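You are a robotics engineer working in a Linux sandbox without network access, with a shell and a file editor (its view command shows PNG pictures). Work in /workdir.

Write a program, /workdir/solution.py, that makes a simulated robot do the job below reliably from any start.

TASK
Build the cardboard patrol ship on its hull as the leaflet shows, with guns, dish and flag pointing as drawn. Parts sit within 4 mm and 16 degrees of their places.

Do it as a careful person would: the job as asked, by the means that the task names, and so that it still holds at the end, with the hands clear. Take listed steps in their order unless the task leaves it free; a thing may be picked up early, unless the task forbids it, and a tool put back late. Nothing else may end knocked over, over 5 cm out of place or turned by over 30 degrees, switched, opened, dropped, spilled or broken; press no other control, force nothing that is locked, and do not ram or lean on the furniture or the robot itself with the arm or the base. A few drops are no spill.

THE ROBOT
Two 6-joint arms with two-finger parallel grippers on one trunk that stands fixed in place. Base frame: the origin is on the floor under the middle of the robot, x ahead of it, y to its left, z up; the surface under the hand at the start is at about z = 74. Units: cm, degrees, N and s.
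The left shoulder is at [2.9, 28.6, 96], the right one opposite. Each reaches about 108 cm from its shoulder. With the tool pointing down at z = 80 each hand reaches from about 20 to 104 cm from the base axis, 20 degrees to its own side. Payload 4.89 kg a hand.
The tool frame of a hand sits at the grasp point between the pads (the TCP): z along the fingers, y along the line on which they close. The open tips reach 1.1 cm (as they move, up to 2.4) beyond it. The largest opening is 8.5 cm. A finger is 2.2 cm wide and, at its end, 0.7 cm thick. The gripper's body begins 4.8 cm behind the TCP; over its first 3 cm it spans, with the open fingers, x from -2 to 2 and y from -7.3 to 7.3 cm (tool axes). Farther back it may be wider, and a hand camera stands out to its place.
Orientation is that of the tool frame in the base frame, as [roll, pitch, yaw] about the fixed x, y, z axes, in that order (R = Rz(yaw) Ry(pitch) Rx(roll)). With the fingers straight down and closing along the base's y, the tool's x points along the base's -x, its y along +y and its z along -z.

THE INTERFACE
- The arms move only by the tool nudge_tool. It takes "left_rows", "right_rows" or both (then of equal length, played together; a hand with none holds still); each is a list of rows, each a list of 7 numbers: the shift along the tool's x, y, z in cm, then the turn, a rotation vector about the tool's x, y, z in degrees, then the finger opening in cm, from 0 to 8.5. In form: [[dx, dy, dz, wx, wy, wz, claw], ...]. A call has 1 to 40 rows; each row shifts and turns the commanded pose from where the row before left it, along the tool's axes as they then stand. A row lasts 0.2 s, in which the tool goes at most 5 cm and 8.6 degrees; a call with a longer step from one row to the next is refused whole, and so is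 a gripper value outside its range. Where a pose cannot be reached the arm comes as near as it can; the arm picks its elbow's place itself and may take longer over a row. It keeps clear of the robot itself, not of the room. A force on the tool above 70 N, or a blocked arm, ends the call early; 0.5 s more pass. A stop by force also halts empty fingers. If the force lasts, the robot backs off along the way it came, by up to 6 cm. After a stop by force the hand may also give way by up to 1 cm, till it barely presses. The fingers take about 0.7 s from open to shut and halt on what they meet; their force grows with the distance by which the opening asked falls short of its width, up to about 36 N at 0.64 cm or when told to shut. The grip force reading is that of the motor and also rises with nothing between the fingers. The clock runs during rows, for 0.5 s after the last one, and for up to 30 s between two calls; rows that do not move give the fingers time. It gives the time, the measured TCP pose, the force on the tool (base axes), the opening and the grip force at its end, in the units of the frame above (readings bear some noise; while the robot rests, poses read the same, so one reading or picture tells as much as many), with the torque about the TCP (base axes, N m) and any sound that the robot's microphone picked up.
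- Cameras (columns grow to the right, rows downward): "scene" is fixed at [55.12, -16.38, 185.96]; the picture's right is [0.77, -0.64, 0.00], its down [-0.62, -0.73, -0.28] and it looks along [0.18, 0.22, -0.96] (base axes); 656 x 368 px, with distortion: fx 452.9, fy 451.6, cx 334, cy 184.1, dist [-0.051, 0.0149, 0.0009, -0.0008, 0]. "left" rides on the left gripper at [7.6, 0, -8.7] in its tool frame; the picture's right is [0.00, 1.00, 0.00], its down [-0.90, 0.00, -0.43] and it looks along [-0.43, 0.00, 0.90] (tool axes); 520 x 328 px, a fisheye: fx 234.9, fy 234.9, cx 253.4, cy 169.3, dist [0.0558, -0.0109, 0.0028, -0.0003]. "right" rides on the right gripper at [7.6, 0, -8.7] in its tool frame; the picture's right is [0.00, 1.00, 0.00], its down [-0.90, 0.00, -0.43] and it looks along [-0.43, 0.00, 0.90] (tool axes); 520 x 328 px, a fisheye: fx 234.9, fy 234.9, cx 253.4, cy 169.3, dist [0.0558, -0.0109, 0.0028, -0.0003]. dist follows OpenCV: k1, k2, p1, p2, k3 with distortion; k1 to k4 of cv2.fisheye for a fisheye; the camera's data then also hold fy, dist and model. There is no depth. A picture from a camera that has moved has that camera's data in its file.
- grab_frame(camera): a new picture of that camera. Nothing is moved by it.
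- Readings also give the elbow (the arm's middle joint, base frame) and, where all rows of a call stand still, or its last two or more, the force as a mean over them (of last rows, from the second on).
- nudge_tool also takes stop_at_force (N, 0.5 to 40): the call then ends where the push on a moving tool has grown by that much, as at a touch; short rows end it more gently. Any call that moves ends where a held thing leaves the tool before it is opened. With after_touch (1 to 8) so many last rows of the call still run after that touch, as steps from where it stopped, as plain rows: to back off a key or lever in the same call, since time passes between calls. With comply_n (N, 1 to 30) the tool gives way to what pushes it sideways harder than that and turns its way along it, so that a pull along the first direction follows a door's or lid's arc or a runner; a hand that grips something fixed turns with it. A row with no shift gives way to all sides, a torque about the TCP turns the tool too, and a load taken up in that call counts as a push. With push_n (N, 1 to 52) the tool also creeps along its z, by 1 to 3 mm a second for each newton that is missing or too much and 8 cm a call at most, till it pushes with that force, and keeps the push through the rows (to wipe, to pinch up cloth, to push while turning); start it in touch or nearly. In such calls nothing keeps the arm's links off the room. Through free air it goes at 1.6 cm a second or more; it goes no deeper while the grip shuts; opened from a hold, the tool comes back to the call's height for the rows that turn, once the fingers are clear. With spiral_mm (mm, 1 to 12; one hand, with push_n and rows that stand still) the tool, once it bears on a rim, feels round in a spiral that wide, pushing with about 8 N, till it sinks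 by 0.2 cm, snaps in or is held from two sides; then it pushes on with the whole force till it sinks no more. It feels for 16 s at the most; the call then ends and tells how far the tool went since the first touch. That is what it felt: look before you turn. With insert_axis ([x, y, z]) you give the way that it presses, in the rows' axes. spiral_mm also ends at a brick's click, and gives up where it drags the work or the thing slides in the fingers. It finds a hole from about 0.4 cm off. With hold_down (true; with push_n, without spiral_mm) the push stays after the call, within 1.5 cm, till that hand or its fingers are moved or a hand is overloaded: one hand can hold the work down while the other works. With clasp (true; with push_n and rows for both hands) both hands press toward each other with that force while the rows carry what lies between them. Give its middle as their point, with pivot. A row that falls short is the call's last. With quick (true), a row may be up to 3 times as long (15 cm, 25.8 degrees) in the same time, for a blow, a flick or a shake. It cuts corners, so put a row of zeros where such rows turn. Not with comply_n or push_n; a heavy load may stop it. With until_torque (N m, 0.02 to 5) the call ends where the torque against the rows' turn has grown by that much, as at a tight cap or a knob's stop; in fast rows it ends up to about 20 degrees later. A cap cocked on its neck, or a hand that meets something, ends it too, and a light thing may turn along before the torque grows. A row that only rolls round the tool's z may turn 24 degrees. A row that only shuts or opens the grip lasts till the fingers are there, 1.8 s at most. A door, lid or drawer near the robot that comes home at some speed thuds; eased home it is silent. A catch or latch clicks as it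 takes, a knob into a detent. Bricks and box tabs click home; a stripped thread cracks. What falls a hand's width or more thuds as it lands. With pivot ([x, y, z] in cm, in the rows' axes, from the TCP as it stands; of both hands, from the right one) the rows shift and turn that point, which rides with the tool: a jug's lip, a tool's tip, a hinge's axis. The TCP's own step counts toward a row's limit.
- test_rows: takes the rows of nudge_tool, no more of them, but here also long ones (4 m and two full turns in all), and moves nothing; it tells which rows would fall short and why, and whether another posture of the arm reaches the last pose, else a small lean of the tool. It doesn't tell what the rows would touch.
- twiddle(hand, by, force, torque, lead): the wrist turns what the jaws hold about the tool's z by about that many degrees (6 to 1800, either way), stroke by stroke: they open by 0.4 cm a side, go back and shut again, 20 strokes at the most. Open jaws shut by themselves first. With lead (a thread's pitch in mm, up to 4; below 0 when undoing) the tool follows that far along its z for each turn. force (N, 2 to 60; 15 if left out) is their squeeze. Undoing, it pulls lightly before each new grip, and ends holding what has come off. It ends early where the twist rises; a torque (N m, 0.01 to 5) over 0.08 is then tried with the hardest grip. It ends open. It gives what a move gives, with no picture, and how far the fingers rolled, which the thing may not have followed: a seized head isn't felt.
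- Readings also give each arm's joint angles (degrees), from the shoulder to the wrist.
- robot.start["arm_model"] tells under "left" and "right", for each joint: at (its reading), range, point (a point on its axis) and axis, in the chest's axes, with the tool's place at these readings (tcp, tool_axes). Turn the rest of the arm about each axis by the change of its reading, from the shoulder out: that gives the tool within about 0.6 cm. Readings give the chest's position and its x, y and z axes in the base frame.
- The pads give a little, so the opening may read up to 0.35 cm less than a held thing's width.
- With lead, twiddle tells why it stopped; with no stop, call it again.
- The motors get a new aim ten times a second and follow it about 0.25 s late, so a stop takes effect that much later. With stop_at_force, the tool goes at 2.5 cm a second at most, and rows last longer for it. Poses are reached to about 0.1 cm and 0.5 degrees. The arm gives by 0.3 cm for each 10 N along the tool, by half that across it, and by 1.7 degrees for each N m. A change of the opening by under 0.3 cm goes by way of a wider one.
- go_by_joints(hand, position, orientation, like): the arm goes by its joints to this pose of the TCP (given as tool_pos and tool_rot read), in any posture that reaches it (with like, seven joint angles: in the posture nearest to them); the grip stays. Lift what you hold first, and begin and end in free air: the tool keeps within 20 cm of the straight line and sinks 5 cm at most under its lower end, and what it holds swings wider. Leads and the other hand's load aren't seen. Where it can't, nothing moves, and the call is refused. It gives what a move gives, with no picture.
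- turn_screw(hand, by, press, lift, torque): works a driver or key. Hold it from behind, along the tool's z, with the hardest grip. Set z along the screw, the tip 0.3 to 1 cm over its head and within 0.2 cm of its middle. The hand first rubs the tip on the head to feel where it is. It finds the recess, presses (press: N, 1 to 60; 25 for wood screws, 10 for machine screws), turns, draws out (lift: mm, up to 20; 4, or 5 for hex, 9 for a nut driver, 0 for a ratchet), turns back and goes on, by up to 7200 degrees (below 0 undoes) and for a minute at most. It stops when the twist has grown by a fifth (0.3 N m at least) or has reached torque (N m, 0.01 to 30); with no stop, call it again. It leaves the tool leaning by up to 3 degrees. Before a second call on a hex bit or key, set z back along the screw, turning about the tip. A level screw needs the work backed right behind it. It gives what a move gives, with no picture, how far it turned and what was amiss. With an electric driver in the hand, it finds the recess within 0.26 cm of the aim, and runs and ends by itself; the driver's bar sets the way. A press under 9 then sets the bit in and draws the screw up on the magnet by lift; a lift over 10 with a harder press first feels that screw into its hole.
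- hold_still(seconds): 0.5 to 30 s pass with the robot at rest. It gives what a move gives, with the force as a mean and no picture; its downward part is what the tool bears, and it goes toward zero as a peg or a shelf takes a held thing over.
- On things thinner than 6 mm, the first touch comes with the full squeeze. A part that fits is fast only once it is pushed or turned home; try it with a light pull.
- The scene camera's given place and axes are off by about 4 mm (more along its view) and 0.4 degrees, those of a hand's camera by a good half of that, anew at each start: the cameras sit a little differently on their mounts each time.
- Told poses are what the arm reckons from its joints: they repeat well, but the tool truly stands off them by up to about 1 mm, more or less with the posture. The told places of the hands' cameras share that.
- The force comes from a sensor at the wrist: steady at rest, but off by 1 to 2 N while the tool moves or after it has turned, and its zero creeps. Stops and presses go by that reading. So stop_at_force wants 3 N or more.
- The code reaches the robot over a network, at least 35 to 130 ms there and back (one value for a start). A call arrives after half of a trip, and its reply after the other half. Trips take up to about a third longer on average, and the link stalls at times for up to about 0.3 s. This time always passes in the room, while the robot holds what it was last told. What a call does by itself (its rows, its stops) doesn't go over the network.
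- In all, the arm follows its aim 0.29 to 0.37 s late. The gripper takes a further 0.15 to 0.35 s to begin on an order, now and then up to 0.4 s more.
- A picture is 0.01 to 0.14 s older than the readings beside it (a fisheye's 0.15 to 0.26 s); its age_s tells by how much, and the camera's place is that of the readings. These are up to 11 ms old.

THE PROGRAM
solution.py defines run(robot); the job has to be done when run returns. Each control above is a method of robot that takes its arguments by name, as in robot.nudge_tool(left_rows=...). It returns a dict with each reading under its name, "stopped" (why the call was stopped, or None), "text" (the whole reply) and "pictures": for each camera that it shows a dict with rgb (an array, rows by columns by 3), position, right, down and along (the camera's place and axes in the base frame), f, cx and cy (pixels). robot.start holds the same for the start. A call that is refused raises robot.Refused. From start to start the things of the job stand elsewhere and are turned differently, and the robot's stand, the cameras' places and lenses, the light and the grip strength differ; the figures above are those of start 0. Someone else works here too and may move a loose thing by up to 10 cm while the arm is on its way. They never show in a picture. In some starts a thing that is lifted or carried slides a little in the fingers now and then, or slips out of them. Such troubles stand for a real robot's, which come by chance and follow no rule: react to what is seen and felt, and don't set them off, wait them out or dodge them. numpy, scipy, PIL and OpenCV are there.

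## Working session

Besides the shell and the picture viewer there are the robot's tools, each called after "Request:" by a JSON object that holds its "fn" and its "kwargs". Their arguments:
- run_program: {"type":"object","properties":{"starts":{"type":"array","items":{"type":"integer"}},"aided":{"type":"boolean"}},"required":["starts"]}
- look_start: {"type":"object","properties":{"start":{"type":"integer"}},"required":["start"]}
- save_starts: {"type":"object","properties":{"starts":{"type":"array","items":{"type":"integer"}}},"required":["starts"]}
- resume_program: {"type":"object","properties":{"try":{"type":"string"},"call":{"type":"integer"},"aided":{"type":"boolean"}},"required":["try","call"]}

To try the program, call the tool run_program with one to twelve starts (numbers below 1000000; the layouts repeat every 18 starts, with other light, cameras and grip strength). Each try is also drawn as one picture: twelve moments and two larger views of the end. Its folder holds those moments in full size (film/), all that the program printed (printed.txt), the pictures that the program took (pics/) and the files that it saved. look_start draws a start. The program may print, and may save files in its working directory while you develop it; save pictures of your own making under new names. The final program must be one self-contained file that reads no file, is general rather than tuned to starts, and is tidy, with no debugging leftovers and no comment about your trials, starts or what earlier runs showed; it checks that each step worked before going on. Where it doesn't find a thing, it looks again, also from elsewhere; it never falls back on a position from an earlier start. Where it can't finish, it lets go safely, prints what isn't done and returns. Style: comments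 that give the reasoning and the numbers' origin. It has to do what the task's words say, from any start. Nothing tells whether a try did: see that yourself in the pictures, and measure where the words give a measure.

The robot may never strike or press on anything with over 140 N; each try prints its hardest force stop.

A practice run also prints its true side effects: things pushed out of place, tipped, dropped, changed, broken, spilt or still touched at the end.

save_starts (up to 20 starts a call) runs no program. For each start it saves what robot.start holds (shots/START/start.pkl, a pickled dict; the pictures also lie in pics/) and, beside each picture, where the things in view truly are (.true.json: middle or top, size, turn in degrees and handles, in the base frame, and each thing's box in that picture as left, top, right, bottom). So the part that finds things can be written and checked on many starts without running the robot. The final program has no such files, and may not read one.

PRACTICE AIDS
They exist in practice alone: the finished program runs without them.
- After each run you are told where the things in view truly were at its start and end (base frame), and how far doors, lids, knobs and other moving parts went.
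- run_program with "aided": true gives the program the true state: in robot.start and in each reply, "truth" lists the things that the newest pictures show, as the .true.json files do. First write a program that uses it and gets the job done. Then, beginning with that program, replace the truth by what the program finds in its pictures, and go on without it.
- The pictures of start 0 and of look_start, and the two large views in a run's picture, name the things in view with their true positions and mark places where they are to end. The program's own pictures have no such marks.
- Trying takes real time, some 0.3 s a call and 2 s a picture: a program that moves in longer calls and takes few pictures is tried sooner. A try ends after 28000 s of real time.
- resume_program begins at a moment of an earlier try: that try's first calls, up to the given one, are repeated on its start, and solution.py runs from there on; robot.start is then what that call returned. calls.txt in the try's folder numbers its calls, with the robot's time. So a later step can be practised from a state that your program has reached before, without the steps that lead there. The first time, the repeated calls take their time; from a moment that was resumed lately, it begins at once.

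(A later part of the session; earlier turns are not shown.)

```bash
cd /workdir && cat src/c_view.py src/d_fit.py src/e0_mat.py src/e1_find.py src/e2_cloud.py
```

```text
# ---------------------------------------------------------------------------
# Pictures
# ---------------------------------------------------------------------------


def camera_pose(picture):
    axes = np.array([picture["right"], picture["down"], picture["along"]], float).T
    return twist([*picture["position"], *Rotation.from_matrix(axes).as_rotvec()])


class View:
    """A hand camera's picture, with the hand as it stood."""

    def __init__(self, picture, hand):
        self.hand, self.told = hand, hand.tool @ hand.mount
        self.covers = [Thing("fingers", finger_cover(round(hand.opening, 1)), hand.tool)]
        self.focal = np.array([picture["f"], picture.get("fy", picture["f"])], float)
        self.centre = np.array([picture["cx"], picture["cy"]], float)
        self.lens = np.r_[np.array(picture["dist"], float)[3::-1], 1.0]
        self.rgb = cv2.GaussianBlur(np.asarray(picture["rgb"], np.float32), (0, 0), 0.6)

    @property
    def camera(self):
        return self.told @ twist(self.hand.mount_error)

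    @property
    def eye(self):
        return self.camera[:3, 3]

    def project(self, points):
        q = apply(inverse(self.camera), points)
        r = np.hypot(q[..., 0], q[..., 1]) + 1e-12
        angle = np.minimum(np.arctan2(r, q[..., 2]), 1.6)
        scale = angle * np.polyval(self.lens, angle * angle) / r
        return q[..., :2] * scale[..., None] * self.focal + self.centre

    def rays(self, pixels):
        flat = (np.asarray(pixels, float) - self.centre) / self.focal
        r = np.linalg.norm(flat, axis=-1, keepdims=True) + 1e-12
        angle = r
        for _ in range(6):
            angle = r / np.polyval(self.lens, angle * angle)
        local = np.concatenate([flat * np.sin(angle) / r, np.cos(angle)], -1)
        return local @ self.camera[:3, :3].T

    def inside(self, pixels):
        """Within the frame and within the lens's circle, which ends near 1.1 rad."""
        rows, columns = self.rgb.shape[:2]
        u, v = pixels[..., 0], pixels[..., 1]
        lit = np.hypot(u - self.centre[0], v - self.centre[1]) < 1.06 * self.focal[0]
        return lit & (u > 3) & (u < columns - 4) & (v > 3) & (v < rows - 4)

    def sees(self, points, others):
        """Which points lie in the picture, hidden neither by the fingers nor by others."""
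        eye = self.eye
        rays, depth = unit(points - eye), np.linalg.norm(points - eye, axis=1)
        seen = self.inside(self.project(points))
        for other in [*self.covers, *others]:
            seen &= other.cast(eye, rays)[0] > depth - 0.15
        return seen

    def sample(self, pixels):
        grid = np.asarray(pixels, np.float32)
        grid = grid if grid.ndim == 3 else grid[None]
        out = cv2.remap(self.rgb, grid, None, cv2.INTER_CUBIC, borderMode=cv2.BORDER_REPLICATE)
        return out.reshape(np.shape(pixels)[:-1] + (3,))


# ---------------------------------------------------------------------------
# Fitting shapes to the edges in pictures
# ---------------------------------------------------------------------------

# How far a fit may move a thing: x, y, z in cm, then the turns about them in degrees.
ON_TABLE = (1.0, 1.0, 0.1, 0.3, 0.3, 15.0)
ANYHOW = (1.0, 1.0, 1.0, 15.0, 15.0, 15.0)

# log(r / g) and log(b / g) of the paints, in a picture balanced on the mat.
MAT_TINT = np.array([-0.24, 0.15])
TINTS = {"white": (-0.01, -0.01), "grey": (-0.06, 0.04), "green": (-1.25, -0.28),
         "yellow": (0.2, -1.25), "card": (0.16, -0.3), "deck": (0.15, -0.3),
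         "blue": (-0.19, 0.06), "red": (0.95, -0.1)}


class Edges:
    """The visible edge points of a thing in a view."""

    def __init__(self, thing, view, others, most=300):
        self.view = view
        eye = apply(inverse(thing.T), view.eye)
        pixel = np.linalg.norm(eye - thing.shape.middle) / view.focal[0]
        points, along = thing.shape.outline(eye, max(1.5 * pixel, 8 * thing.shape.radius / most))
        seen = view.sees(apply(thing.T, points), [o for o in others if o is not thing])
        self.points, self.along = points[seen], along[seen]
        self.share = seen.mean() if len(seen) else 0.0

    def measure(self, T, width):
        """Look across each edge, about width pixels far, for the likeliest colour step.

        Gives the points, how each edge moves in the picture with its point (px/cm),
        the step's offset in pixels, and a weight from 0 to 1.
        """
        points = apply(T, self.points)
        pixels, *moved = self.view.project(points + 1e-3 * np.eye(4, 3, -1)[:, None])
        motion = np.stack(moved - pixels, 2) / 1e-3
        tangent = unit(np.einsum("nij,nj->ni", motion, self.along @ T[:3, :3].T))
        normal = tangent[:, ::-1] * [-1, 1]
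        reach = math.ceil(4.5 * width)
        line = pixels[:, None] + 0.5 * np.arange(-reach - 1, reach + 2)[:, None] * normal[:, None]
        a, b = (self.view.sample(line + side * tangent[:, None]) for side in (-0.8, 0.8))
        colour = (a + b) / 2
        step = ((colour[:, 2:] - colour[:, :-2]) ** 2).sum(2)
        askew = ((a - b)[:, 1:-1] ** 2).sum(2) / 1.6 ** 2
        offsets = 0.5 * np.arange(-reach, reach + 1)
        # Grain and soft shadows make steps of up to about 5 grey levels a pixel.
        weight = step / (step + 3 * askew + 25) * np.exp(-0.5 * (offsets / width) ** 2)
        peak = (step[:, 1:-1] >= step[:, 2:]) & (step[:, 1:-1] > step[:, :-2])
        weight = weight[:, 1:-1] * peak
        row, best = np.arange(len(points)), weight.argmax(1)
        before, at, after = (np.sqrt(step[row, best + k]) for k in range(3))
        fine = np.clip(0.25 * (before - after) / (before - 2 * at + after - 1e-6), -0.5, 0.5)
        return (points, np.einsum("ni,nij->nj", normal, motion),
                offsets[best + 1] + fine, weight[row, best])


def fit(sightings, others=(), leeway=ON_TABLE, widths=(3, 2, 1.2, 0.9), axes=np.eye(3),
        calibrate=()):
    """Move things so that their edges meet the pictures' (Gauss-Newton).

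    sightings pairs each thing with its views; leeway holds along axes. The camera
    mounts of the hands in calibrate are corrected in the same fit.
    """
    spread = np.r_[leeway[:3], np.radians(leeway[3:])]
    mount_spread = np.r_[[0.15] * 3, np.radians([0.3] * 3)]
    stiffness = np.r_[np.tile(spread, len(sightings)), np.tile(mount_spread, len(calibrate))] ** -2
    moved = np.concatenate([np.zeros(6 * len(sightings))] + [h.mount_error for h in calibrate])
    for width in widths:
        edges = [[Edges(thing, view, others) for view in views] for thing, views in sightings]
        for _ in range(2):
            matrix, pull = np.diag(stiffness), -stiffness * moved
            for k, (thing, _) in enumerate(sightings):
                for e in edges[k]:
                    if not len(e.points):
                        continue
                    points, motion, offset, weight = e.measure(thing.T, width)
                    columns = [motion @ axes, np.cross(points - thing.middle, motion) @ axes]
                    index = np.arange(6) + 6 * k
                    if e.view.hand in calibrate:
                        camera = e.view.camera
                        columns += [-motion @ camera[:3, :3],
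                                    -np.cross(points - camera[:3, 3], motion) @ camera[:3, :3]]
                        slot = len(sightings) + calibrate.index(e.view.hand)
                        index = np.r_[index, np.arange(6) + 6 * slot]
                    rows = np.hstack(columns)
                    matrix[np.ix_(index, index)] += rows.T @ (rows * weight[:, None])
                    pull[index] += rows.T @ (weight * offset)
            change = np.linalg.solve(matrix, pull)
            moved += change
            for (thing, _), step in zip(sightings, change.reshape(-1, 6)):
                about = pose(thing.middle)
                about[:3, :3] = axes
                thing.T = about @ twist(step) @ inverse(about) @ thing.T
            for hand, error in zip(calibrate, moved.reshape(-1, 6)[len(sightings):]):
                hand.mount_error = error.copy()


def edge_weights(thing, views, others):
    edges = [Edges(thing, view, others) for view in views]
    return np.concatenate([[]] + [e.measure(thing.T, 0.9)[3] for e in edges if len(e.points)])


def support(thing, views, others=()):
    """How much of the thing's outline the pictures show where it should be, 0 to 1. Some
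    edges are always too faint: a thing that is there gets over 0.5, a bare place under 0.3."""
    weights = edge_weights(thing, views, others)
    return weights.sum() / (len(weights) + 3)


def refit(thing, views, others, leeway=ON_TABLE, spread=0.3):
    """Fit from nine starts, since a single fit can catch on an edge beside the right one."""
    others = [other for other in others if other is not thing]
    tries = [thing.at(shifted(thing.T, [x, y, 0]))
             for x, y in itertools.product((0, -spread, spread), repeat=2)]
    for attempt in tries:
        fit([(attempt, views)], others, leeway, (3, 1.6, 1))
    thing.T = max(tries, key=lambda attempt: support(attempt, views, others)).T


def tint(colours):
    logs = np.log(np.maximum(colours, 0) + 6)
    return logs[..., [0, 2]] - logs[..., 1:2]


def paints_seen(thing, views, others=()):
    """The median tint that the pictures show for each paint of the thing."""
    paints, tints = [np.zeros(0, str)], [np.zeros((0, 2))]
    for view in views:
        eye = view.eye
        corners = view.project(apply(thing.T, thing.shape.corners))
        pixels = np.stack(np.meshgrid(*np.linspace(corners.min(0), corners.max(0), 24).T), -1)
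        pixels = pixels.reshape(-1, 2)
        rays = view.rays(pixels)
        dist, face = thing.cast(eye, rays)
        hit = np.flatnonzero(face >= 0)
        hit = hit[view.sees(eye + rays[hit] * dist[hit, None], [o for o in others if o is not thing])]
        if len(hit):
            paints.append(thing.shape.paint[face[hit]])
            tints.append(tint(view.sample(pixels[hit])) - view.hand.cast)
    paints, tints = np.concatenate(paints), np.vstack(tints)
    return {p: np.median(tints[paints == p], 0) for p in TINTS if (paints == p).sum() > 5}


def best_views(point, views, others, count):
    """The nearest views that have a free sight of the point."""
    around = np.asarray(point) + [[0, 0, 0], [1, 1, 0], [1, -1, 0], [-1, 1, 0], [-1, -1, 0]]
    chosen = []
    for view in sorted(views, key=lambda v: np.linalg.norm(v.told[:3, 3] - point)):
        if len(chosen) < count and view.sees(around, others).sum() >= 3:
            chosen.append(view)
    return chosen


def likeness(thing, views, others=()):
    """The support, less what the colours speak against it."""
    penalty = 0.0
    for paint, seen in paints_seen(thing, views, others).items():
        # Shade and blur shift a tint by up to 0.2, and bleach a strong one by 40 %.
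        allowed = 0.2 + 0.4 * np.linalg.norm(TINTS[paint])
        penalty = max(penalty, np.linalg.norm(seen - TINTS[paint]) - allowed)
    return support(thing, views, others) - penalty


def evidence(thing, views, others=()):
    """For choosing among poses of one part: the more edges one explains, the better."""
    return (likeness(thing, views, others) - 0.35) * len(edge_weights(thing, views, others))


def plane_grid(x0, x1, y0, y1, z, cell):
    x, y = np.meshgrid(np.arange(x0, x1, cell), np.arange(y0, y1, cell), indexing="ij")
    return np.stack([x, y, np.full_like(x, z)], -1)


def square(point, half):
    return point[0] - half, point[0] + half, point[1] - half, point[1] + half


def find_mat(views, table):
    """The pose of the blue 35 x 70 cm cutting mat, or None."""
    cell = 0.5
    grid = plane_grid(10, 140, -80, 80, table, cell)
    votes, count = np.zeros((2,) + grid.shape[:2], np.float32)
    for view in views:
        seen = view.sees(grid.reshape(-1, 3), []).reshape(grid.shape[:2])
        colour = np.log(np.maximum(view.sample(view.project(grid)), 0) + 5)
        # Every camera has its own cast, so blue is judged against the warmest fifth of
        # the picture, the wood: log(b / r) is 0.7 higher on the mat, log(b / g) 0.36.
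        cool = colour[..., 2:] - colour[..., :2]
        cool -= np.percentile(cool[seen], 20, axis=0)
        votes += seen & (cool[..., 0] > 0.5) & (cool[..., 1] > 0.24)
        count += seen
    blue = (2 * votes - count) / (count + 0.5)
    best, found = 0.7, None
    around = plane_grid(-44, 44.1, -44, 44.1, 0, cell)
    for yaw in np.arange(-20, 20.1, 1.0):
        local = np.abs(apply(pose(yaw=-yaw), around))
        out = np.maximum(local[..., 0] - 17.5, local[..., 1] - 35)
        within, rim = out < 0, (out > 0) & (out < 2.5)
        score = cv2.filter2D(blue, -1, (within / within.sum() - rim / rim.sum()).astype(np.float32),
                             borderType=cv2.BORDER_CONSTANT)
        if score.max() > best:
            best, found = score.max(), pose(grid.reshape(-1, 3)[score.argmax()], yaw)
    print("mat", best)  #DEV
    return found


class EdgeVolume:
    """Where in space the pictures agree that a level edge runs, and in which direction.

    Each picture is laid on level planes one over the other. A real edge falls on the
    same cells in all pictures only in the plane of its own height, so the mat's lines,
    the grain of the wood and shadows drop out. Directions are kept as (cos, sin) of
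    twice their angle, so that mere texture averages to nothing.
    """

    def __init__(self, views, area, table, cell):
        self.area, self.table, self.cell, self.layers = area, table, cell, {}
        self.size = plane_grid(*area, 0, cell).shape[:2]
        self.maps = [self.flatten(view) for view in views]
        # Edges on which all agree in the table's own plane are taken out of each picture.
        flat = cv2.merge(self.layer(0))
        for _, corner, image in self.maps:
            shift = (np.array(area[::2]) - corner) / cell
            common = cv2.warpAffine(flat, np.array([[1, 0, shift[1]], [0, 1, shift[0]]]),
                                    image.shape[1::-1])
            strength = cv2.dilate(np.linalg.norm(common, axis=2), np.ones((3, 3)))
            agreed = strength * np.maximum((unit(common) * unit(image[..., :2])).sum(2), 0)
            image[..., :2] *= np.clip((0.55 - agreed) / 0.2, 0, 1)[..., None]
        self.layers = {}

    def flatten(self, view):
        eye = view.eye
        height = eye[2] - self.table
        coarse = 4 * self.cell
        half = coarse * round(1.15 * height / coarse)
        grid = plane_grid(-half, half - 0.01, -half, half - 0.01, -height, coarse) + eye
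        count = 4 * len(grid)
        pixels = cv2.resize(view.project(grid).astype(np.float32), (count, count))
        seen = view.sees(grid.reshape(-1, 3), []).reshape(grid.shape[:2]).astype(np.float32)
        seen = cv2.erode(seen, np.ones((3, 3)), borderValue=0)
        seen *= (25 / np.linalg.norm(grid - eye, axis=2)) ** 2.5
        weight = cv2.resize(seen, (count, count))
        image = view.sample(pixels)
        dx, dy = (cv2.Sobel(image, cv2.CV_32F, *order, scale=0.125) for order in ((0, 1), (1, 0)))
        xx, yy, xy = (np.einsum("ijk,ijk->ij", a, b) for a, b in ((dx, dx), (dy, dy), (dx, dy)))
        scale = weight / (cv2.dilate(xx + yy, np.ones((3, 3))) + 20)
        corner = grid[0, 0, :2] - 1.5 * self.cell
        return eye, corner, cv2.merge([(xx - yy) * scale, 2 * xy * scale, weight])

    def layer(self, level):
        if level not in self.layers:
            total = np.zeros(self.size + (3,), np.float32)
            for eye, corner, image in self.maps:
                scale = 1 - level * self.cell / (eye[2] - self.table)
                shift = (eye[:2] + (corner - eye[:2]) * scale - self.area[::2]) / self.cell
                total += cv2.warpAffine(image, np.array([[scale, 0, shift[1]], [0, scale, shift[0]]]),
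                                        self.size[::-1])
            self.layers[level] = [total[..., k] / (total[..., 2] + 0.15) for k in (0, 1)]
        return self.layers[level]

    def search(self, name, rest, count, known):
        """The likeliest poses of a shape that lies as rest does, away from known things."""
        shape = SHAPES[name]
        period = PERIOD[name] if tilt_of(rest) < 1 else 360
        rest = shifted(rest, -apply(rest, shape.middle) * [1, 1, 0])
        points, along = shape.outline(apply(inverse(rest), [0, 0, 300]), shape.radius / 16)
        points, along = apply(rest, points), along @ rest[:3, :3].T
        level = np.abs(along[:, 2]) < 0.6
        points, angle = points[level], 2 * np.arctan2(along[level, 1], along[level, 0])
        # Edges that run across the others count more, or any long line would score well.
        weight = 1 / (np.maximum(np.cos(angle[:, None] - angle), 0).mean(1) + 0.05)
        weight /= weight.sum()
        order = np.random.default_rng(0).choice(len(points), len(points), False, weight)
        points, angle, weight = points[order], angle[order], weight[order]
        layers = [self.layer(level) for level in np.rint(points[:, 2] / self.cell).astype(int)]
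        radius = np.linalg.norm(points[:, :2], axis=1).max()
        pad = int(radius / self.cell) + 2
        rows, columns = self.size[0] - 2 * pad, self.size[1] - 2 * pad
        blank = np.zeros((rows, columns), np.float32)
        for thing in known:
            corners = (apply(thing.T, thing.shape.corners)[:, :2] - self.area[::2]) / self.cell - pad
            cv2.fillConvexPoly(blank, cv2.convexHull(corners[:, ::-1].astype(np.int32)), -1.0)
        turns = math.ceil(math.radians(period) * radius / (1.3 * self.cell))
        found = []
        for yaw in np.arange(turns) * period / turns:
            cells = np.rint(apply(pose(yaw=yaw), points)[:, :2] / self.cell).astype(int) + pad
            terms = [(layer[k][i:i + rows, j:j + columns], -float(w * wave(a)))
                     for layer, (i, j), a, w in zip(layers, cells, angle + math.radians(2 * yaw), weight)
                     for k, wave in enumerate((math.cos, math.sin))]
            # 25 of the points are tried everywhere, the others at the best places only.
            score = blank.copy()
            for window, factor in terms[:50]:
                cv2.scaleAdd(window, factor, score, score)
            i, j = np.nonzero(score > np.quantile(score[::3, ::3], 0.99))
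            score = score[i, j] + sum(w[i, j] * f for w, f in terms[50:])
            best = np.argsort(-score)[:40 * count]
            found.append(np.c_[score[best], i[best], j[best], np.full(len(best), yaw)])
        found, things = np.vstack(found), []
        while len(things) < count and len(found):
            score, i, j, yaw = found[found[:, 0].argmax()]
            x, y = (np.array([i, j]) + pad) * self.cell + self.area[::2]
            things.append(Thing(name, shape, pose([x, y, self.table], yaw) @ rest))
            things[-1].vs = (len(things), score)  #DEV
            away = np.hypot(found[:, 1] - i, found[:, 2] - j) * self.cell > 0.5 + radius / 4
            found = found[away | (np.abs(wrap(found[:, 3] - yaw, period)) > 50)]
        return things


class EdgeCloud:
    """Points on the edges of things that are not known yet, with the edges' directions.

    It serves to find a part that may lie anyhow, as after a fall onto the ship. Along the
    ray of an edge pixel, the edge is where the other pictures show it too.
    """

    def __init__(self, views, area, table, known):
        self.views, self.area, self.table, self.known = views, area, table, known
        self.maps = [self.new_edges(view) for view in views]
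        points, along = map(np.vstack, zip(*map(self.trace, views, self.maps)))
        # Whatever lies on something has edges within 4 cm of it.
        off = np.min([points[:, 2] - table] + [thing.distance(points) for thing in known], 0)
        points, along = points[(off > 0.3) & (off < 4)], along[(off > 0.3) & (off < 4)]
        _, first, count = np.unique(np.rint(points / 0.2), axis=0, return_index=True, return_counts=True)
        self.points, self.along = points[first[count > 1]], along[first[count > 1]]

    def new_edges(self, view):
        """For each pixel on an edge that is no known thing's: the normal of the plane through
        eye and edge (longer where the edge is clear), the colours on both sides, and the
        distance to what is known to lie behind."""
        dx, dy = (cv2.Sobel(view.rgb, cv2.CV_32F, *order, scale=0.125) for order in ((1, 0), (0, 1)))
        xx, yy, xy = (np.einsum("ijk,ijk->ij", a, b) for a, b in ((dx, dx), (dy, dy), (dx, dy)))
        clear = (xx + yy) / (cv2.dilate(xx + yy, np.ones((3, 3))) + 12)
        i, j = np.nonzero(clear > 0.25)
        angle = 0.5 * np.arctan2(2 * xy, xx - yy)
        sides = np.dstack(np.indices(angle.shape)[::-1]) + np.multiply.outer(
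            [-1.6, 1.6], np.dstack([np.cos(angle), np.sin(angle)]))
        rays = view.rays(sides[:, i, j].reshape(-1, 2))
        depth, face = (self.table - view.eye[2]) / np.minimum(rays[:, 2], -0.01), np.full(len(rays), -1)
        for thing in self.known:
            hit, hit_face = thing.cast(view.eye, rays)
            depth, face = np.minimum(depth, hit), np.where(hit < depth, hit_face, face)
        rays, depth, face = rays.reshape(2, -1, 3), depth.reshape(2, -1), face.reshape(2, -1)
        length = np.sqrt(clear[i, j]) * (face[0] == face[1]) * view.sees(view.eye + 30 * rays[0], [])
        normals, behind = np.zeros_like(view.rgb), np.zeros_like(clear)
        normals[i, j], behind[i, j] = unit(rays[1] - rays[0]) * length[:, None], depth.mean(0)
        colours = [np.dstack([tint(colour) - view.hand.cast, 0.3 * np.log(np.abs(colour).mean(2) + 20)])
                   for colour in map(view.sample, sides)]
        return normals, np.array(colours), behind

    def trace(self, view, edges):
        normals, colours, behind = edges
        i, j = np.nonzero((normals ** 2).sum(2) > 0.6)
        rays, eye = view.rays(np.c_[j, i]), view.eye
        depth = behind[i, j, None] / (1 + 0.007 * np.arange(-2, 150))
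        points = eye + depth[..., None] * rays[:, None]
        within = ((points[..., :2] > self.area[::2]) & (points[..., :2] < self.area[1::2])).all(2)
        # Away from the ship, nothing lies high up.
        within &= (points[..., 2] < self.table + 4) | (np.abs(apply(inverse(self.known[0].T), points)[..., 1]) < 8)
        within &= rays[:, 2:] < -0.5
        across, (rows, steps) = unit(np.cross(normals[i, j], rays)), np.nonzero(within)
        total, aa, ab, bb = np.zeros((4,) + within.shape)
        for other, (other_normals, other_colours, _) in zip(self.views, self.maps):
            if other is not view:
                pixels = np.rint(other.project(points[within])).astype(int)
                u, v = pixels.T * other.inside(pixels)
                met = np.flatnonzero(other_normals[v, u, 0])
                row, normal, colour = rows[met], other_normals[v[met], u[met]], other_colours[:, v[met], u[met]]
                # One side of an edge is the thing itself, and looks alike from everywhere.
                flipped = (normal * normals[i[row], j[row]]).sum(1, keepdims=True) < 0
                unlike = ((np.where(flipped, colour[::-1], colour) - colours[:, i[row], j[row]]) ** 2).sum(2)
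                normal /= np.sqrt(1 + (unlike.min(0)[:, None] / 0.15 ** 2) ** 2)
                a, b = ((normal * way[row]).sum(1) for way in (across, rays))
                for sums, term in zip((total, aa, ab, bb), ((normal ** 2).sum(1), a * a, a * b, b * b)):
                    sums[row, steps[met]] += term
        # One direction lies in all planes of a real edge; planes that miss it count against it.
        score = total - 8 * ((aa + bb) / 2 - np.hypot((aa - bb) / 2, ab))
        score[:, :5] *= 1.5         # in doubt, it is a mark on the known surface
        best = np.arange(len(rays)), score.argmax(1)
        angle = 0.5 * np.arctan2(-2 * ab[best], bb[best] - aa[best])[:, None]
        keep = (best[1] >= 5) & (score[best] > 0.7 + 0.12 * len(self.views))
        return points[best][keep], (np.cos(angle) * across + np.sin(angle) * rays)[keep]

    def search(self, name, count):
        """Turned every way in steps of 15 degrees, the shape's edges vote for its place."""
        shape, found, chance = SHAPES[name], [], np.random.default_rng(0)
        cell = 0.25 + 0.14 * shape.radius
        for k, z in enumerate(np.linspace(1, -1, 180)):
            # A spiral by the golden angle spreads the directions evenly over the sphere.
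            up = np.array([math.sqrt(1 - z * z) * f(2.4 * k) for f in (math.cos, math.sin)] + [z])
            points, along = shape.outline(shape.middle + 25 * up, shape.radius / 7)
            tipped = tipping(up) @ pose(-shape.middle)
            for yaw in range(0, 360, 15):
                T = pose(yaw=yaw) @ tipped
                mine, theirs = np.nonzero(np.abs(along @ T[:3, :3].T @ self.along.T) > 0.94)
                if len(mine):
                    places = self.points[theirs] - apply(T, points)[mine]
                    cells = np.floor(places / cell + chance.random(3)).astype(int) @ [1 << 20, 1 << 10, 1]
                    chosen, votes = np.unique(np.unique(cells * 1024 + mine) // 1024, return_counts=True)
                    place = places[cells == chosen[votes.argmax()]].mean(0)
                    found.append((votes.max() / (len(points) + 10), shifted(T, place)))
        things = []
        for _, T in sorted(found, key=lambda pair: -pair[0])[:10 * count]:
            offsets = (apart(T, thing.T) for thing in things)
            if len(things) < count and all(shift > 2 * cell or turn > 25 for shift, turn in offsets):
                things.append(Thing(name, shape, T))
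                things[-1].vs = (len(things), _)  #DEV
        return things
```

```bash
cd /workdir && cat src/f_arm.py src/g_bench.py
```

```text
# ---------------------------------------------------------------------------
# The arms
# ---------------------------------------------------------------------------

FINGERS_DOWN = np.diag([-1.0, 1.0, -1.0, 1.0])
WIDE = 8.5
SQUEEZE = 0.9       # asked this much under a part's width, the grip is at its full force


def tool_pose(xyz, yaw=0.0, lean=(0.0, 0.0)):
    """Fingers down, turned by yaw, then leant by a level rotation vector (degrees)."""
    return twist([*xyz, *np.radians(lean), 0.0]) @ pose(yaw=yaw) @ FINGERS_DOWN


def yaw_and_lean(T):
    """The inverse of tool_pose."""
    axis = np.cross([0, 0, -1], T[:3, 2])
    lean = unit(axis)[:2] * math.degrees(math.atan2(np.linalg.norm(axis), -T[2, 2]))
    return yaw_of(inverse(twist([0, 0, 0, *np.radians(lean), 0])) @ T @ FINGERS_DOWN), lean


class Hand:
    """One arm's readings, the error of its camera's mount, and its reach."""

    def __init__(self, name, start):
        self.name, self.side = name, 1 if name == "left" else -1
        self.mount_error, self.cast = np.zeros(6), np.zeros(2)
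        self.read(start)
        self.aim, self.asked = self.tool, min(self.opening, WIDE)
        self.load = None        # the part in the fingers, posed in the tool frame
        if name in start.get("pictures", ()):  #DEV
            self.mount = inverse(self.tool) @ camera_pose(start["pictures"][name])  #DEV
        #FINAL self.mount = inverse(self.tool) @ camera_pose(start["pictures"][name])
        model = start["arm_model"][name]
        point = np.array(model["point"], float) + start["chest position"]
        tcp = np.array(model["tcp"], float) + start["chest position"]
        hinge, along = np.array(model["axis"][1]), np.array(model["tool_axes"][2])
        self.base = point[0]
        self.length = (tcp - point[5]) @ along
        wrist = tcp - along * self.length
        self.offset = (wrist - self.base) @ hinge
        self.links = [np.linalg.norm(np.cross(b - a, hinge)) for a, b in
                      ((point[1], point[3]), (point[3], point[4]), (point[4], wrist))]

    def read(self, reply):
        roll, pitch, yaw = reply[self.name + "_tool_rot"]
        self.tool = pose(reply[self.name + "_tool_pos"], yaw, pitch, roll)
        self.opening = reply[self.name + "_gripper_width"]
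        self.force = np.array(reply.get(self.name + "_mean force",
                                        reply[self.name + "_contact_force"]), float)
        self.moment = 100 * np.array(reply[self.name + "_moment"], float)      # N cm

    def posture(self, T):
        """The heading of the arm's plane, the elbow's bend (0: stretched or too far), the
        last joint's angle, and the two joints at the forearm's end."""
        wrist = T[:3, 3] - T[:3, 2] * self.length - self.base
        aside = max(-1.0, min(1.0, self.offset / math.hypot(*wrist[:2])))
        heading = math.atan2(wrist[1], wrist[0]) - math.asin(aside)
        hinge = np.array([-math.sin(heading), math.cos(heading), 0])
        upper, fore, short = self.links
        link = unit(np.cross(T[:3, 2], hinge))
        joint = wrist - link * short
        end = joint - hinge * self.offset
        bend = (end @ end - upper ** 2 - fore ** 2) / (2 * upper * fore)
        return (math.degrees(heading), math.degrees(math.acos(max(-1.0, min(1.0, bend)))),
                math.degrees(math.atan2(-link @ T[:3, 1], -link @ T[:3, 0])), self.base + [joint, end])

    def reaches(self, T, least_bend=14.0):
        """Well within the ranges of the elbow (2 to 164) and of the last joint (175)."""
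        _, bend, roll, _ = self.posture(T)
        return least_bend < bend < 152 and abs(roll) < 165

    def drawn_in(self, T):
        """The pose, drawn toward the arm's foot if it lies beyond the stretched arm."""
        while self.posture(T)[1] < 12:
            T = shifted(T, 0.5 * unit((self.base - T[:3, 3]) * [1, 1, 0]))
        return T

    def leant_in(self, T):
        """The pose or, beyond easy reach, a nearer one that leans outward by up to 15 degrees."""
        out = unit((T[:3, 3] - self.base) * [1, 1, 0])
        for back in itertools.count():
            lean = np.cross(out, [0, 0, 1])[:2] * min(15, 2 * back)
            P = tool_pose(T[:3, 3] - out * back, yaw_and_lean(T)[0], lean)
            if self.posture(P)[1] > 25:
                return P

    def path(self, start, goal, step, count=1):
        """Poses along a straight line, turning the way round that the last joint allows."""
        ends = []
        for T in (start, goal):
            yaw, lean = yaw_and_lean(T)
            heading, _, roll, _ = self.posture(T)
            ends.append(np.r_[T[:3, 3], heading + roll + wrap(yaw - heading - roll), lean])
        change = ends[1] - ends[0]
        turn = abs(change[3]) + np.linalg.norm(change[4:])
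        count = max(count, math.ceil(np.linalg.norm(change[:3]) / step), math.ceil(turn / 8.4))
        states = ends[0] + np.outer(np.arange(1, count + 1) / count, change)
        return [tool_pose(s[:3], s[3], s[4:]) for s in states]

    def rows(self, poses):
        rows, last = [], self.aim
        for T in poses:
            step = untwist(inverse(last) @ T)
            rows.append([float(v) for v in (*step[:3], *np.degrees(step[3:]), self.asked)])
            last = T
        return rows


# ---------------------------------------------------------------------------
# What stands on the table, and ways through it
# ---------------------------------------------------------------------------

# The hull's sides are rounded; for keeping clear, its deck's outline is drawn down.
HULL_BULK = Shape([slab(DECK_OUTLINE, 2.0, DECK, "deck"), *SHAPES["hull"].solids[2:]])

# In the mat's frame: the A3 leaflet stands on the far edge and leans back by 30 degrees
# to the wall. The leaflets of the next places begin some 14 cm beside the mat.
ROOM = [Shape([(ring(16.5, 33, 21.3, 0, y) + ring(29.5, 33, 21.3, 26, y), "white", False)])
        for y in (-71, 0, 71)]
WALL = 33.0


class Bench:
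    def __init__(self):
        self.table = 74.0       # as the task gives it; measured anew at the hull
        self.mat = self.ship = None
        self.loose = []
        self.mounted = {}       # by their number in the leaflet, posed in the hull's frame
        self.failed = []        # takes that came to nothing in the present step

    def on_ship(self):
        return [part.at(self.ship.T @ part.T) for part in self.mounted.values()]

    def rebuild_ship(self):
        """The hull and all that sits on it are followed in the pictures as one shape."""
        self.ship.shape = Shape(SHAPES["hull"].solids + [
            (apply(part.T, points), paint, rounded)
            for part in self.mounted.values() for points, paint, rounded in part.shape.solids])

    def things(self):
        return [self.ship, *self.loose]

    def obstacles(self, but=None):
        found = [Thing("leaflet", shape, self.mat) for shape in ROOM if self.mat is not None]
        if self.ship:
            found += [Thing("hull", HULL_BULK, self.ship.T), *self.on_ship()]
        return found + [part for part in self.loose if part is not but]

    def clearance(self, hand, T, opening, obstacles, enough, load=None):
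        """How far the hand at T, its load and the forearm's end keep off everything."""
        body = Thing("hand", hand_bulk(round(opening, 1)), T)
        joints, radius = hand.posture(T)[3], 6.0
        upper = body.corners[body.shape.corners[:, 2] < -1]
        enough = min(enough, joints[:, 2].min() - radius - self.table, upper[:, 2].min() - self.table)
        if self.mat is not None:
            far = apply(inverse(self.mat), np.vstack([upper, joints + [radius, 0, 0]]))[:, 0].max()
            enough = min(enough, WALL - far)
        if joints[:, 2].min() < self.table + 30:
            enough = min([enough] + [o.distance(joints).min() - radius for o in obstacles
                                     if o.corners[:, 2].max() + radius + enough > joints[:, 2].min()])
        enough = body.gap(obstacles, enough)
        return load.at(T @ load.T).gap(obstacles, enough) if load else enough

    def raised(self, hand, T, openings, margin):
        """T, or the first pose above it where the hand has that much room."""
        obstacles = self.obstacles()
        for _ in range(20):
            if all(self.clearance(hand, T, opening, obstacles, margin, hand.load) >= margin
                   for opening in openings):
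                break
            T = hand.drawn_in(shifted(T, [0, 0, 1.5]))
        return T

    def oddness(self, part):
        """By how many cm the part would float or be sunk in something, beyond a fit's errors."""
        others = [Thing("hull", SHAPES["hull"], self.ship.T), *self.on_ship(), *self.loose]
        rim = apply(part.T, part.shape.rim)
        over = rim[:, 2].min() - self.table
        near = [other for other in others if other.distance([part.middle])[0] < part.shape.radius + 1]
        sunk = -min([over] + [other.distance(rim).min() for other in near])
        return max(0.0, sunk - 0.25, part.gap(near, over) - 0.3)

    def route(self, hand, goal):
        """Up, across and down, no higher than is needed to clear everything by 1.5 cm."""
        start, obstacles = hand.aim, self.obstacles()
        hanging = hand_bulk(round(hand.opening, 1)).corners
        hanging = np.vstack([hanging, hand.load.corners]) if hand.load else hanging
        hang = max(-(hanging @ T[2, :3]).min() for T in (start, goal))
        # The tallest loose part is 6.2 cm, and any of them may have been moved.
        lowest = max(start[2, 3], goal[2, 3], self.table + 7.5 + hang)
        for height in lowest + np.arange(0, 36, 2.0):
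            a, b = (hand.drawn_in(shifted(T, [0, 0, height - T[2, 3]])) for T in (start, goal))
            if all(self.clearance(hand, T, opening, obstacles, 1.5, hand.load) >= 1.5
                   for opening in {round(hand.opening, 1), round(max(hand.opening, hand.asked), 1)}
                   for T in [a, *hand.path(a, b, 2.5)]):
                break
        # The tool rests for a row at each corner, or it would cut it.
        legs = [(start, a, 3.0), (a, b, 4.8), (b, goal, 3.0)]
        return [T for p, q, step in legs if max(apart(p, q)) > 0.01
                for T in hand.path(p, q, step) + [q]] or [goal]


# ---------------------------------------------------------------------------
# Choosing a grip
# ---------------------------------------------------------------------------

# T is the tool's pose in the part's frame as the fingers begin to shut, held the same once
# they have turned the part into line. After a rough grip, that is only a guess.
Grip = namedtuple("Grip", "cost T held width rough")
# The hand comes from standoff (a shift from the grip's place), with that opening.
Take = namedtuple("Take", "cost hand grip opening standoff")
Plan = namedtuple("Plan", "cost take goal opening")

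UP = np.array([0, 0, 1.0])


def upward(T):
    """Which way is up, in the frame of a part that lies at T."""
    return tuple(UP if tilt_of(T) < 3 else T[2, :3].round(2))


def pad_places(pinch, ups, floors, most_lean):
    """Yields (cost, tool pose) for ways to lay the pads on a pair of faces, with the tips
    above two planes: what the part lies on now, and where it goes."""
    axis, width, face = pinch
    middle = face.mean(0)
    # Heights are good to 0.1 cm: the tips keep 0.2 cm up, and more beside a tall part.
    lowest = floors + np.clip(0.16 * ((face @ ups.T).max(0) - floors), 0.2, 0.5)
    lowest += np.abs(ups @ axis) * (width / 2 + 1.2)
    for lean in range(-most_lean, most_lean + 1, 10):
        z = apply(twist([0, 0, 0, *axis * math.radians(lean)]), -ups[0])
        x = np.cross(axis, z)
        leans = np.degrees(np.arccos(np.clip(-ups @ z, -1, 1)))
        if leans.max() > most_lean + 3:
            continue
        u, v = (face - middle) @ x, (face - middle) @ z
        for aside, back in itertools.product(0.37 * np.arange(-6, 7), (0, 0.5, 1.2, 3, 6)):
            room = ups @ (middle + aside * x) - PAD * np.abs(ups @ x) - lowest
            depth = min((room / (-ups @ z)).min(), v.max() + 0.3) - back
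            covered = (np.abs(u - aside) < PAD) & (v < depth) & (v > depth - 3.7)
            area = 0.2 ** 2 * covered.sum()
            if area >= 0.5:
                T = pose(middle + aside * x + (depth - tip_reach(width)) * z)
                T[:3, :3] = np.c_[x, axis, z]
                off = math.hypot(u[covered].mean(), v[covered].mean()) + 0.3 * abs(aside) + min(back, 1.2)
                yield 1 / min(area, 2.5) + 0.8 * off + ((leans / 25) ** 2).sum() + 0.03 * width, T


@functools.cache
def grips(name, up, up_after, rim=0.0, most_lean=60):
    """The ways to pinch a part, best first. Where it goes, a rim that high may stand round it.

    A hand that leans one way to take a part and the other way to set it down turns it over
    by up to 100 degrees; the camera would meet the table beyond that.
    """
    shape, centre, found = SHAPES[name], centre_of(name), []
    part = Thing(name, shape, np.eye(4))
    for pinch in PINCHES[name]:
        # The fingers shut level. A part that lies canted between them rights itself.
        cant = pinch.axis @ up
        if abs(cant) > 0.62 or abs(pinch.axis @ up_after) > 0.2:
            continue
        ups = unit([up - cant * pinch.axis, up_after])
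        canted = twist([*centre, *unit(np.cross(ups[0], up)) * math.asin(abs(cant))]) @ pose(-centre)
        floors = np.array([centre @ ups[0] + ((shape.corners - centre) @ up).min(),
                           (shape.corners @ ups[1]).min() + rim])
        width = pinch.width + abs(cant) * np.ptp(pinch.face @ ups[0])
        body = hand_bulk(round(pinch.width + 0.5, 1))
        upper = body.corners[body.corners[:, 2] < -1]
        for cost, T in pad_places(pinch, ups, floors, most_lean):
            if Thing("hand", body, T).gap([part], 0.2) > 0.17:
                found += [Grip(cost + 4 * abs(cant), canted @ P, P, width, abs(cant) > 0.15)
                          for P in (T, T @ pose(yaw=180))
                          if ((apply(P, upper) @ ups.T).min(0) - floors).min() > 0.4]
    if not found and rim == 0:
        # Leaning pads overhang the smallest parts, which then have to sink the last 0.4 cm.
        return grips(name, up, up_after, -0.5, most_lean)
    return sorted(found, key=lambda grip: grip.cost)


def rough_grips(part):
    """Grips across the part whichever way, for where no pair of its faces can be reached.
    The light part turns into line as the fingers shut, or hangs by its edges."""
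    centre, rim = apply(part.T, centre_of(part.name)), apply(part.T, part.shape.rim)
    leans = [(0, 0)] + [(s * a, s * b) for s in (-1, 1) for a, b in ((20, 0), (40, 0), (60, 0), (0, 15))]
    asides = [a * s for a in np.arange(0, part.shape.radius, 0.7) for s in (-1, 1)][1:]
    found = []
    for yaw, (pitch, roll), aside in itertools.product(range(0, 360, 15), leans, asides):
        T = tool_pose(centre, yaw) @ pose(pitch=pitch, roll=roll) @ pose([aside, 0, 0])
        local = apply(inverse(T), rim)
        local = local[np.abs(local[:, 0]) < PAD]
        width = np.ptp(local[:, 1]) if len(local) else 0
        # The pads must overlap the body itself, not just a barrel or a corner.
        if 0.9 < width < WIDE - 0.8 and part.distance([apply(T, [-0.6 * np.sign(aside), 0, 0])])[0] < -0.2:
            T = T @ pose([0, local[:, 1].min() + width / 2, 0])
            room = T[2, 3] - rim[:, 2].min() - 0.2 - np.abs(T[2, :2]) @ [PAD, width / 2 + 1.2]
            for depth in np.arange(min(room / -T[2, 2], 1.5), -0.1, -0.6):
                cost = (math.hypot(pitch, roll) / 40) ** 2 + 0.5 * (abs(aside) + width - depth)
                P = inverse(part.T) @ T @ pose([0, 0, depth - tip_reach(0.7 * width)])
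                found.append(Grip(cost, P, P, width, True))
    return found


def access(bench, hand, T, width, obstacles, spares, standoff=6 * UP):
    """(cost, opening) for coming to T with open fingers or leaving it, or None."""
    shifts = [share * standoff for share in (0, 0.25, 0.6, 1)] + [standoff + 3 * UP]
    # More than 32 cm over on the other side, an arm would crowd the other one.
    if T[1, 3] * hand.side < -32 or not all(hand.reaches(shifted(T, by)) for by in (0, standoff)):
        return None
    best = None
    for rank, spare in enumerate(spares):
        opening = min(width + spare, WIDE)
        gap = wanted = min(0.6, spares[0] / 2 - 0.1)
        for by in shifts:
            if gap > 0.15:
                gap = bench.clearance(hand, shifted(T, by), opening, obstacles, gap)
        cost = 4 * (wanted - gap) + 0.1 * rank
        if gap > 0.15 and (best is None or cost < best[0]):
            best = cost, opening
        if gap == wanted or gap < -0.4:
            break
    return best


def takes(bench, hands, part, choice):
    """Yields each grip's least cost and how a hand can take it (or None), best ones first."""
    obstacles, options = bench.obstacles(but=part) + [part], []
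    for hand, grip in itertools.product(hands, choice):
        failures = sum(old.hand is hand and apart(old.grip.T, grip.T)[1] < 15 for old in bench.failed)
        options.append((grip.cost + 0.5 * failures + max(0, -part.T[1, 3] * hand.side) / 40, hand, grip))
    for cost, hand, grip in sorted(options, key=lambda option: option[0]):
        T, standoff = part.T @ grip.T, 6 * UP
        way = access(bench, hand, T, grip.width, obstacles, (1.6, 1.0, 0.7))
        if not way and tilt_of(T) < 155:
            # A leaning hand can also reach in under the hull, along its fingers.
            standoff = -6 * T[:3, 2]
            way = access(bench, hand, T, grip.width, obstacles, (1.6, 1.0, 0.7), standoff)
        yield cost, way and Take(cost + way[0], hand, grip, way[1], standoff)


def best_takes(bench, hands, part, choice, count):
    found = itertools.islice((take for _, take in takes(bench, hands, part, choice) if take), count)
    return sorted(found, key=lambda take: take.cost)


def plan_leaving(bench, part, take, goal):
    hand, T = take.hand, goal @ take.grip.held
    way = access(bench, hand, T, take.grip.width, bench.obstacles(but=part) + [part.at(goal)], (1.0, 0.6))
    if way:
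        rolls = [hand.posture(P)[2] for P in (hand.aim, part.T @ take.grip.T, T)]
        effort = np.abs(np.diff(rolls)).sum() / 900 + max(0, -goal[1, 3] * hand.side) / 40
        return Plan(take.cost + way[0] + effort, take, goal, way[1])


def plan_mounting(bench, hands, part, seat):
    """The best way to bring the part straight to its seat, or None."""
    if tilt_of(part.T) > 3:
        return None
    best, rim = None, 0.5 if part.name == "tube bundle" else 0.0
    for bound, take in takes(bench, hands, part, grips(part.name, tuple(UP), tuple(UP), rim, 20)):
        if bound > (best.cost - 0.15 if best else 4.5 + 0.5 * len(bench.failed)):
            break
        for turn in range(0, 360, PERIOD[part.name]) if take else ():
            plan = plan_leaving(bench, part, take, seat @ pose(yaw=turn))
            if plan and (best is None or plan.cost < best.cost):
                best = plan
    return best


def free_spots(bench, hands, part):
    """Open places on or just before the mat that both hands reach with ease, near ones first."""
    spots = apply(bench.mat, plane_grid(-26, 11, -30, 31, 0, 2.0).reshape(-1, 3))
    room = np.min([o.distance(spots + [0, 0, z]) for o in bench.obstacles(but=part) for z in (0.5, 3)], 0)
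    far = np.max([np.linalg.norm((spots - hand.base)[:, :2], axis=1) for hand in hands], 0)
    room -= part.shape.radius
    cost = np.linalg.norm(spots - part.middle, axis=1) + 8 * np.maximum(5 - room, 0)
    cost += 3 * np.maximum(far - 86, 0) + 3 * np.maximum(np.abs(spots[:, 1]) - 22, 0)
    chosen = []
    for k in np.argsort(cost):
        if room[k] > 1 and len(chosen) < 8 and all(np.linalg.norm(spots[k] - s) > 7 for s in chosen):
            chosen.append(spots[k])
    return chosen


def plan_setting_down(bench, part, take, spots, rest, is_good=lambda goal: True):
    """A way to leave the taken part on the table, lying as rest does, where is_good says so."""
    for spot in spots:
        goals = [pose(spot, yaw) @ rest for yaw in range(0, 360, 30)]
        plans = filter(None, (plan_leaving(bench, part, take, goal) for goal in goals))
        for plan in sorted(plans, key=lambda plan: plan.cost)[:5]:
            if is_good(plan.goal):
                return plan


@functools.cache
def rests_away(name, moves):
    """The steady rests that are just so many moves from the upright one."""
    if moves == 0:
        return rests(name, 8)[:1]
    nearer = [upward(rest) for fewer in range(moves) for rest in rests_away(name, fewer)]
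    return [rest for rest in rests(name, 8) if upward(rest) not in nearer
            and any(grips(name, upward(rest), upward(then)) for then in rests_away(name, moves - 1))]


def plan_relay(bench, hands, part, seat):
    """A way to set the part down so that it can be taken better, or None."""
    def leads_on(goal):
        was, part.T = part.T, goal
        onward = plan_mounting(bench, hands, part, seat) if moves == 0 else any(
            best_takes(bench, hands, part, grips(part.name, upward(rest), upward(then))[:12], 1)
            for then in rests_away(part.name, moves - 1))
        part.T = was
        return bool(onward)

    spots = free_spots(bench, hands, part)
    for moves in range(4):
        for rest in sorted(rests_away(part.name, moves), key=lambda R: apply(R, centre_of(part.name))[2]):
            for take in best_takes(bench, hands, part, grips(part.name, upward(part.T), upward(rest)), 6):
                plan = plan_setting_down(bench, part, take, spots, rest, leads_on)
                if plan:
                    return plan
    return plan_removal(bench, hands, part, spots)


def plan_removal(bench, hands, part, spots):
    """A way to bring the part to one of the spots much as it lies, or None."""
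    rest = nearest_rest(part)
    for choice in (grips(part.name, upward(part.T), upward(rest)), rough_grips(part)):
        for take in best_takes(bench, hands, part, choice, 12):
            plan = plan_setting_down(bench, part, take, spots, rest)
            if plan:
                return plan
```

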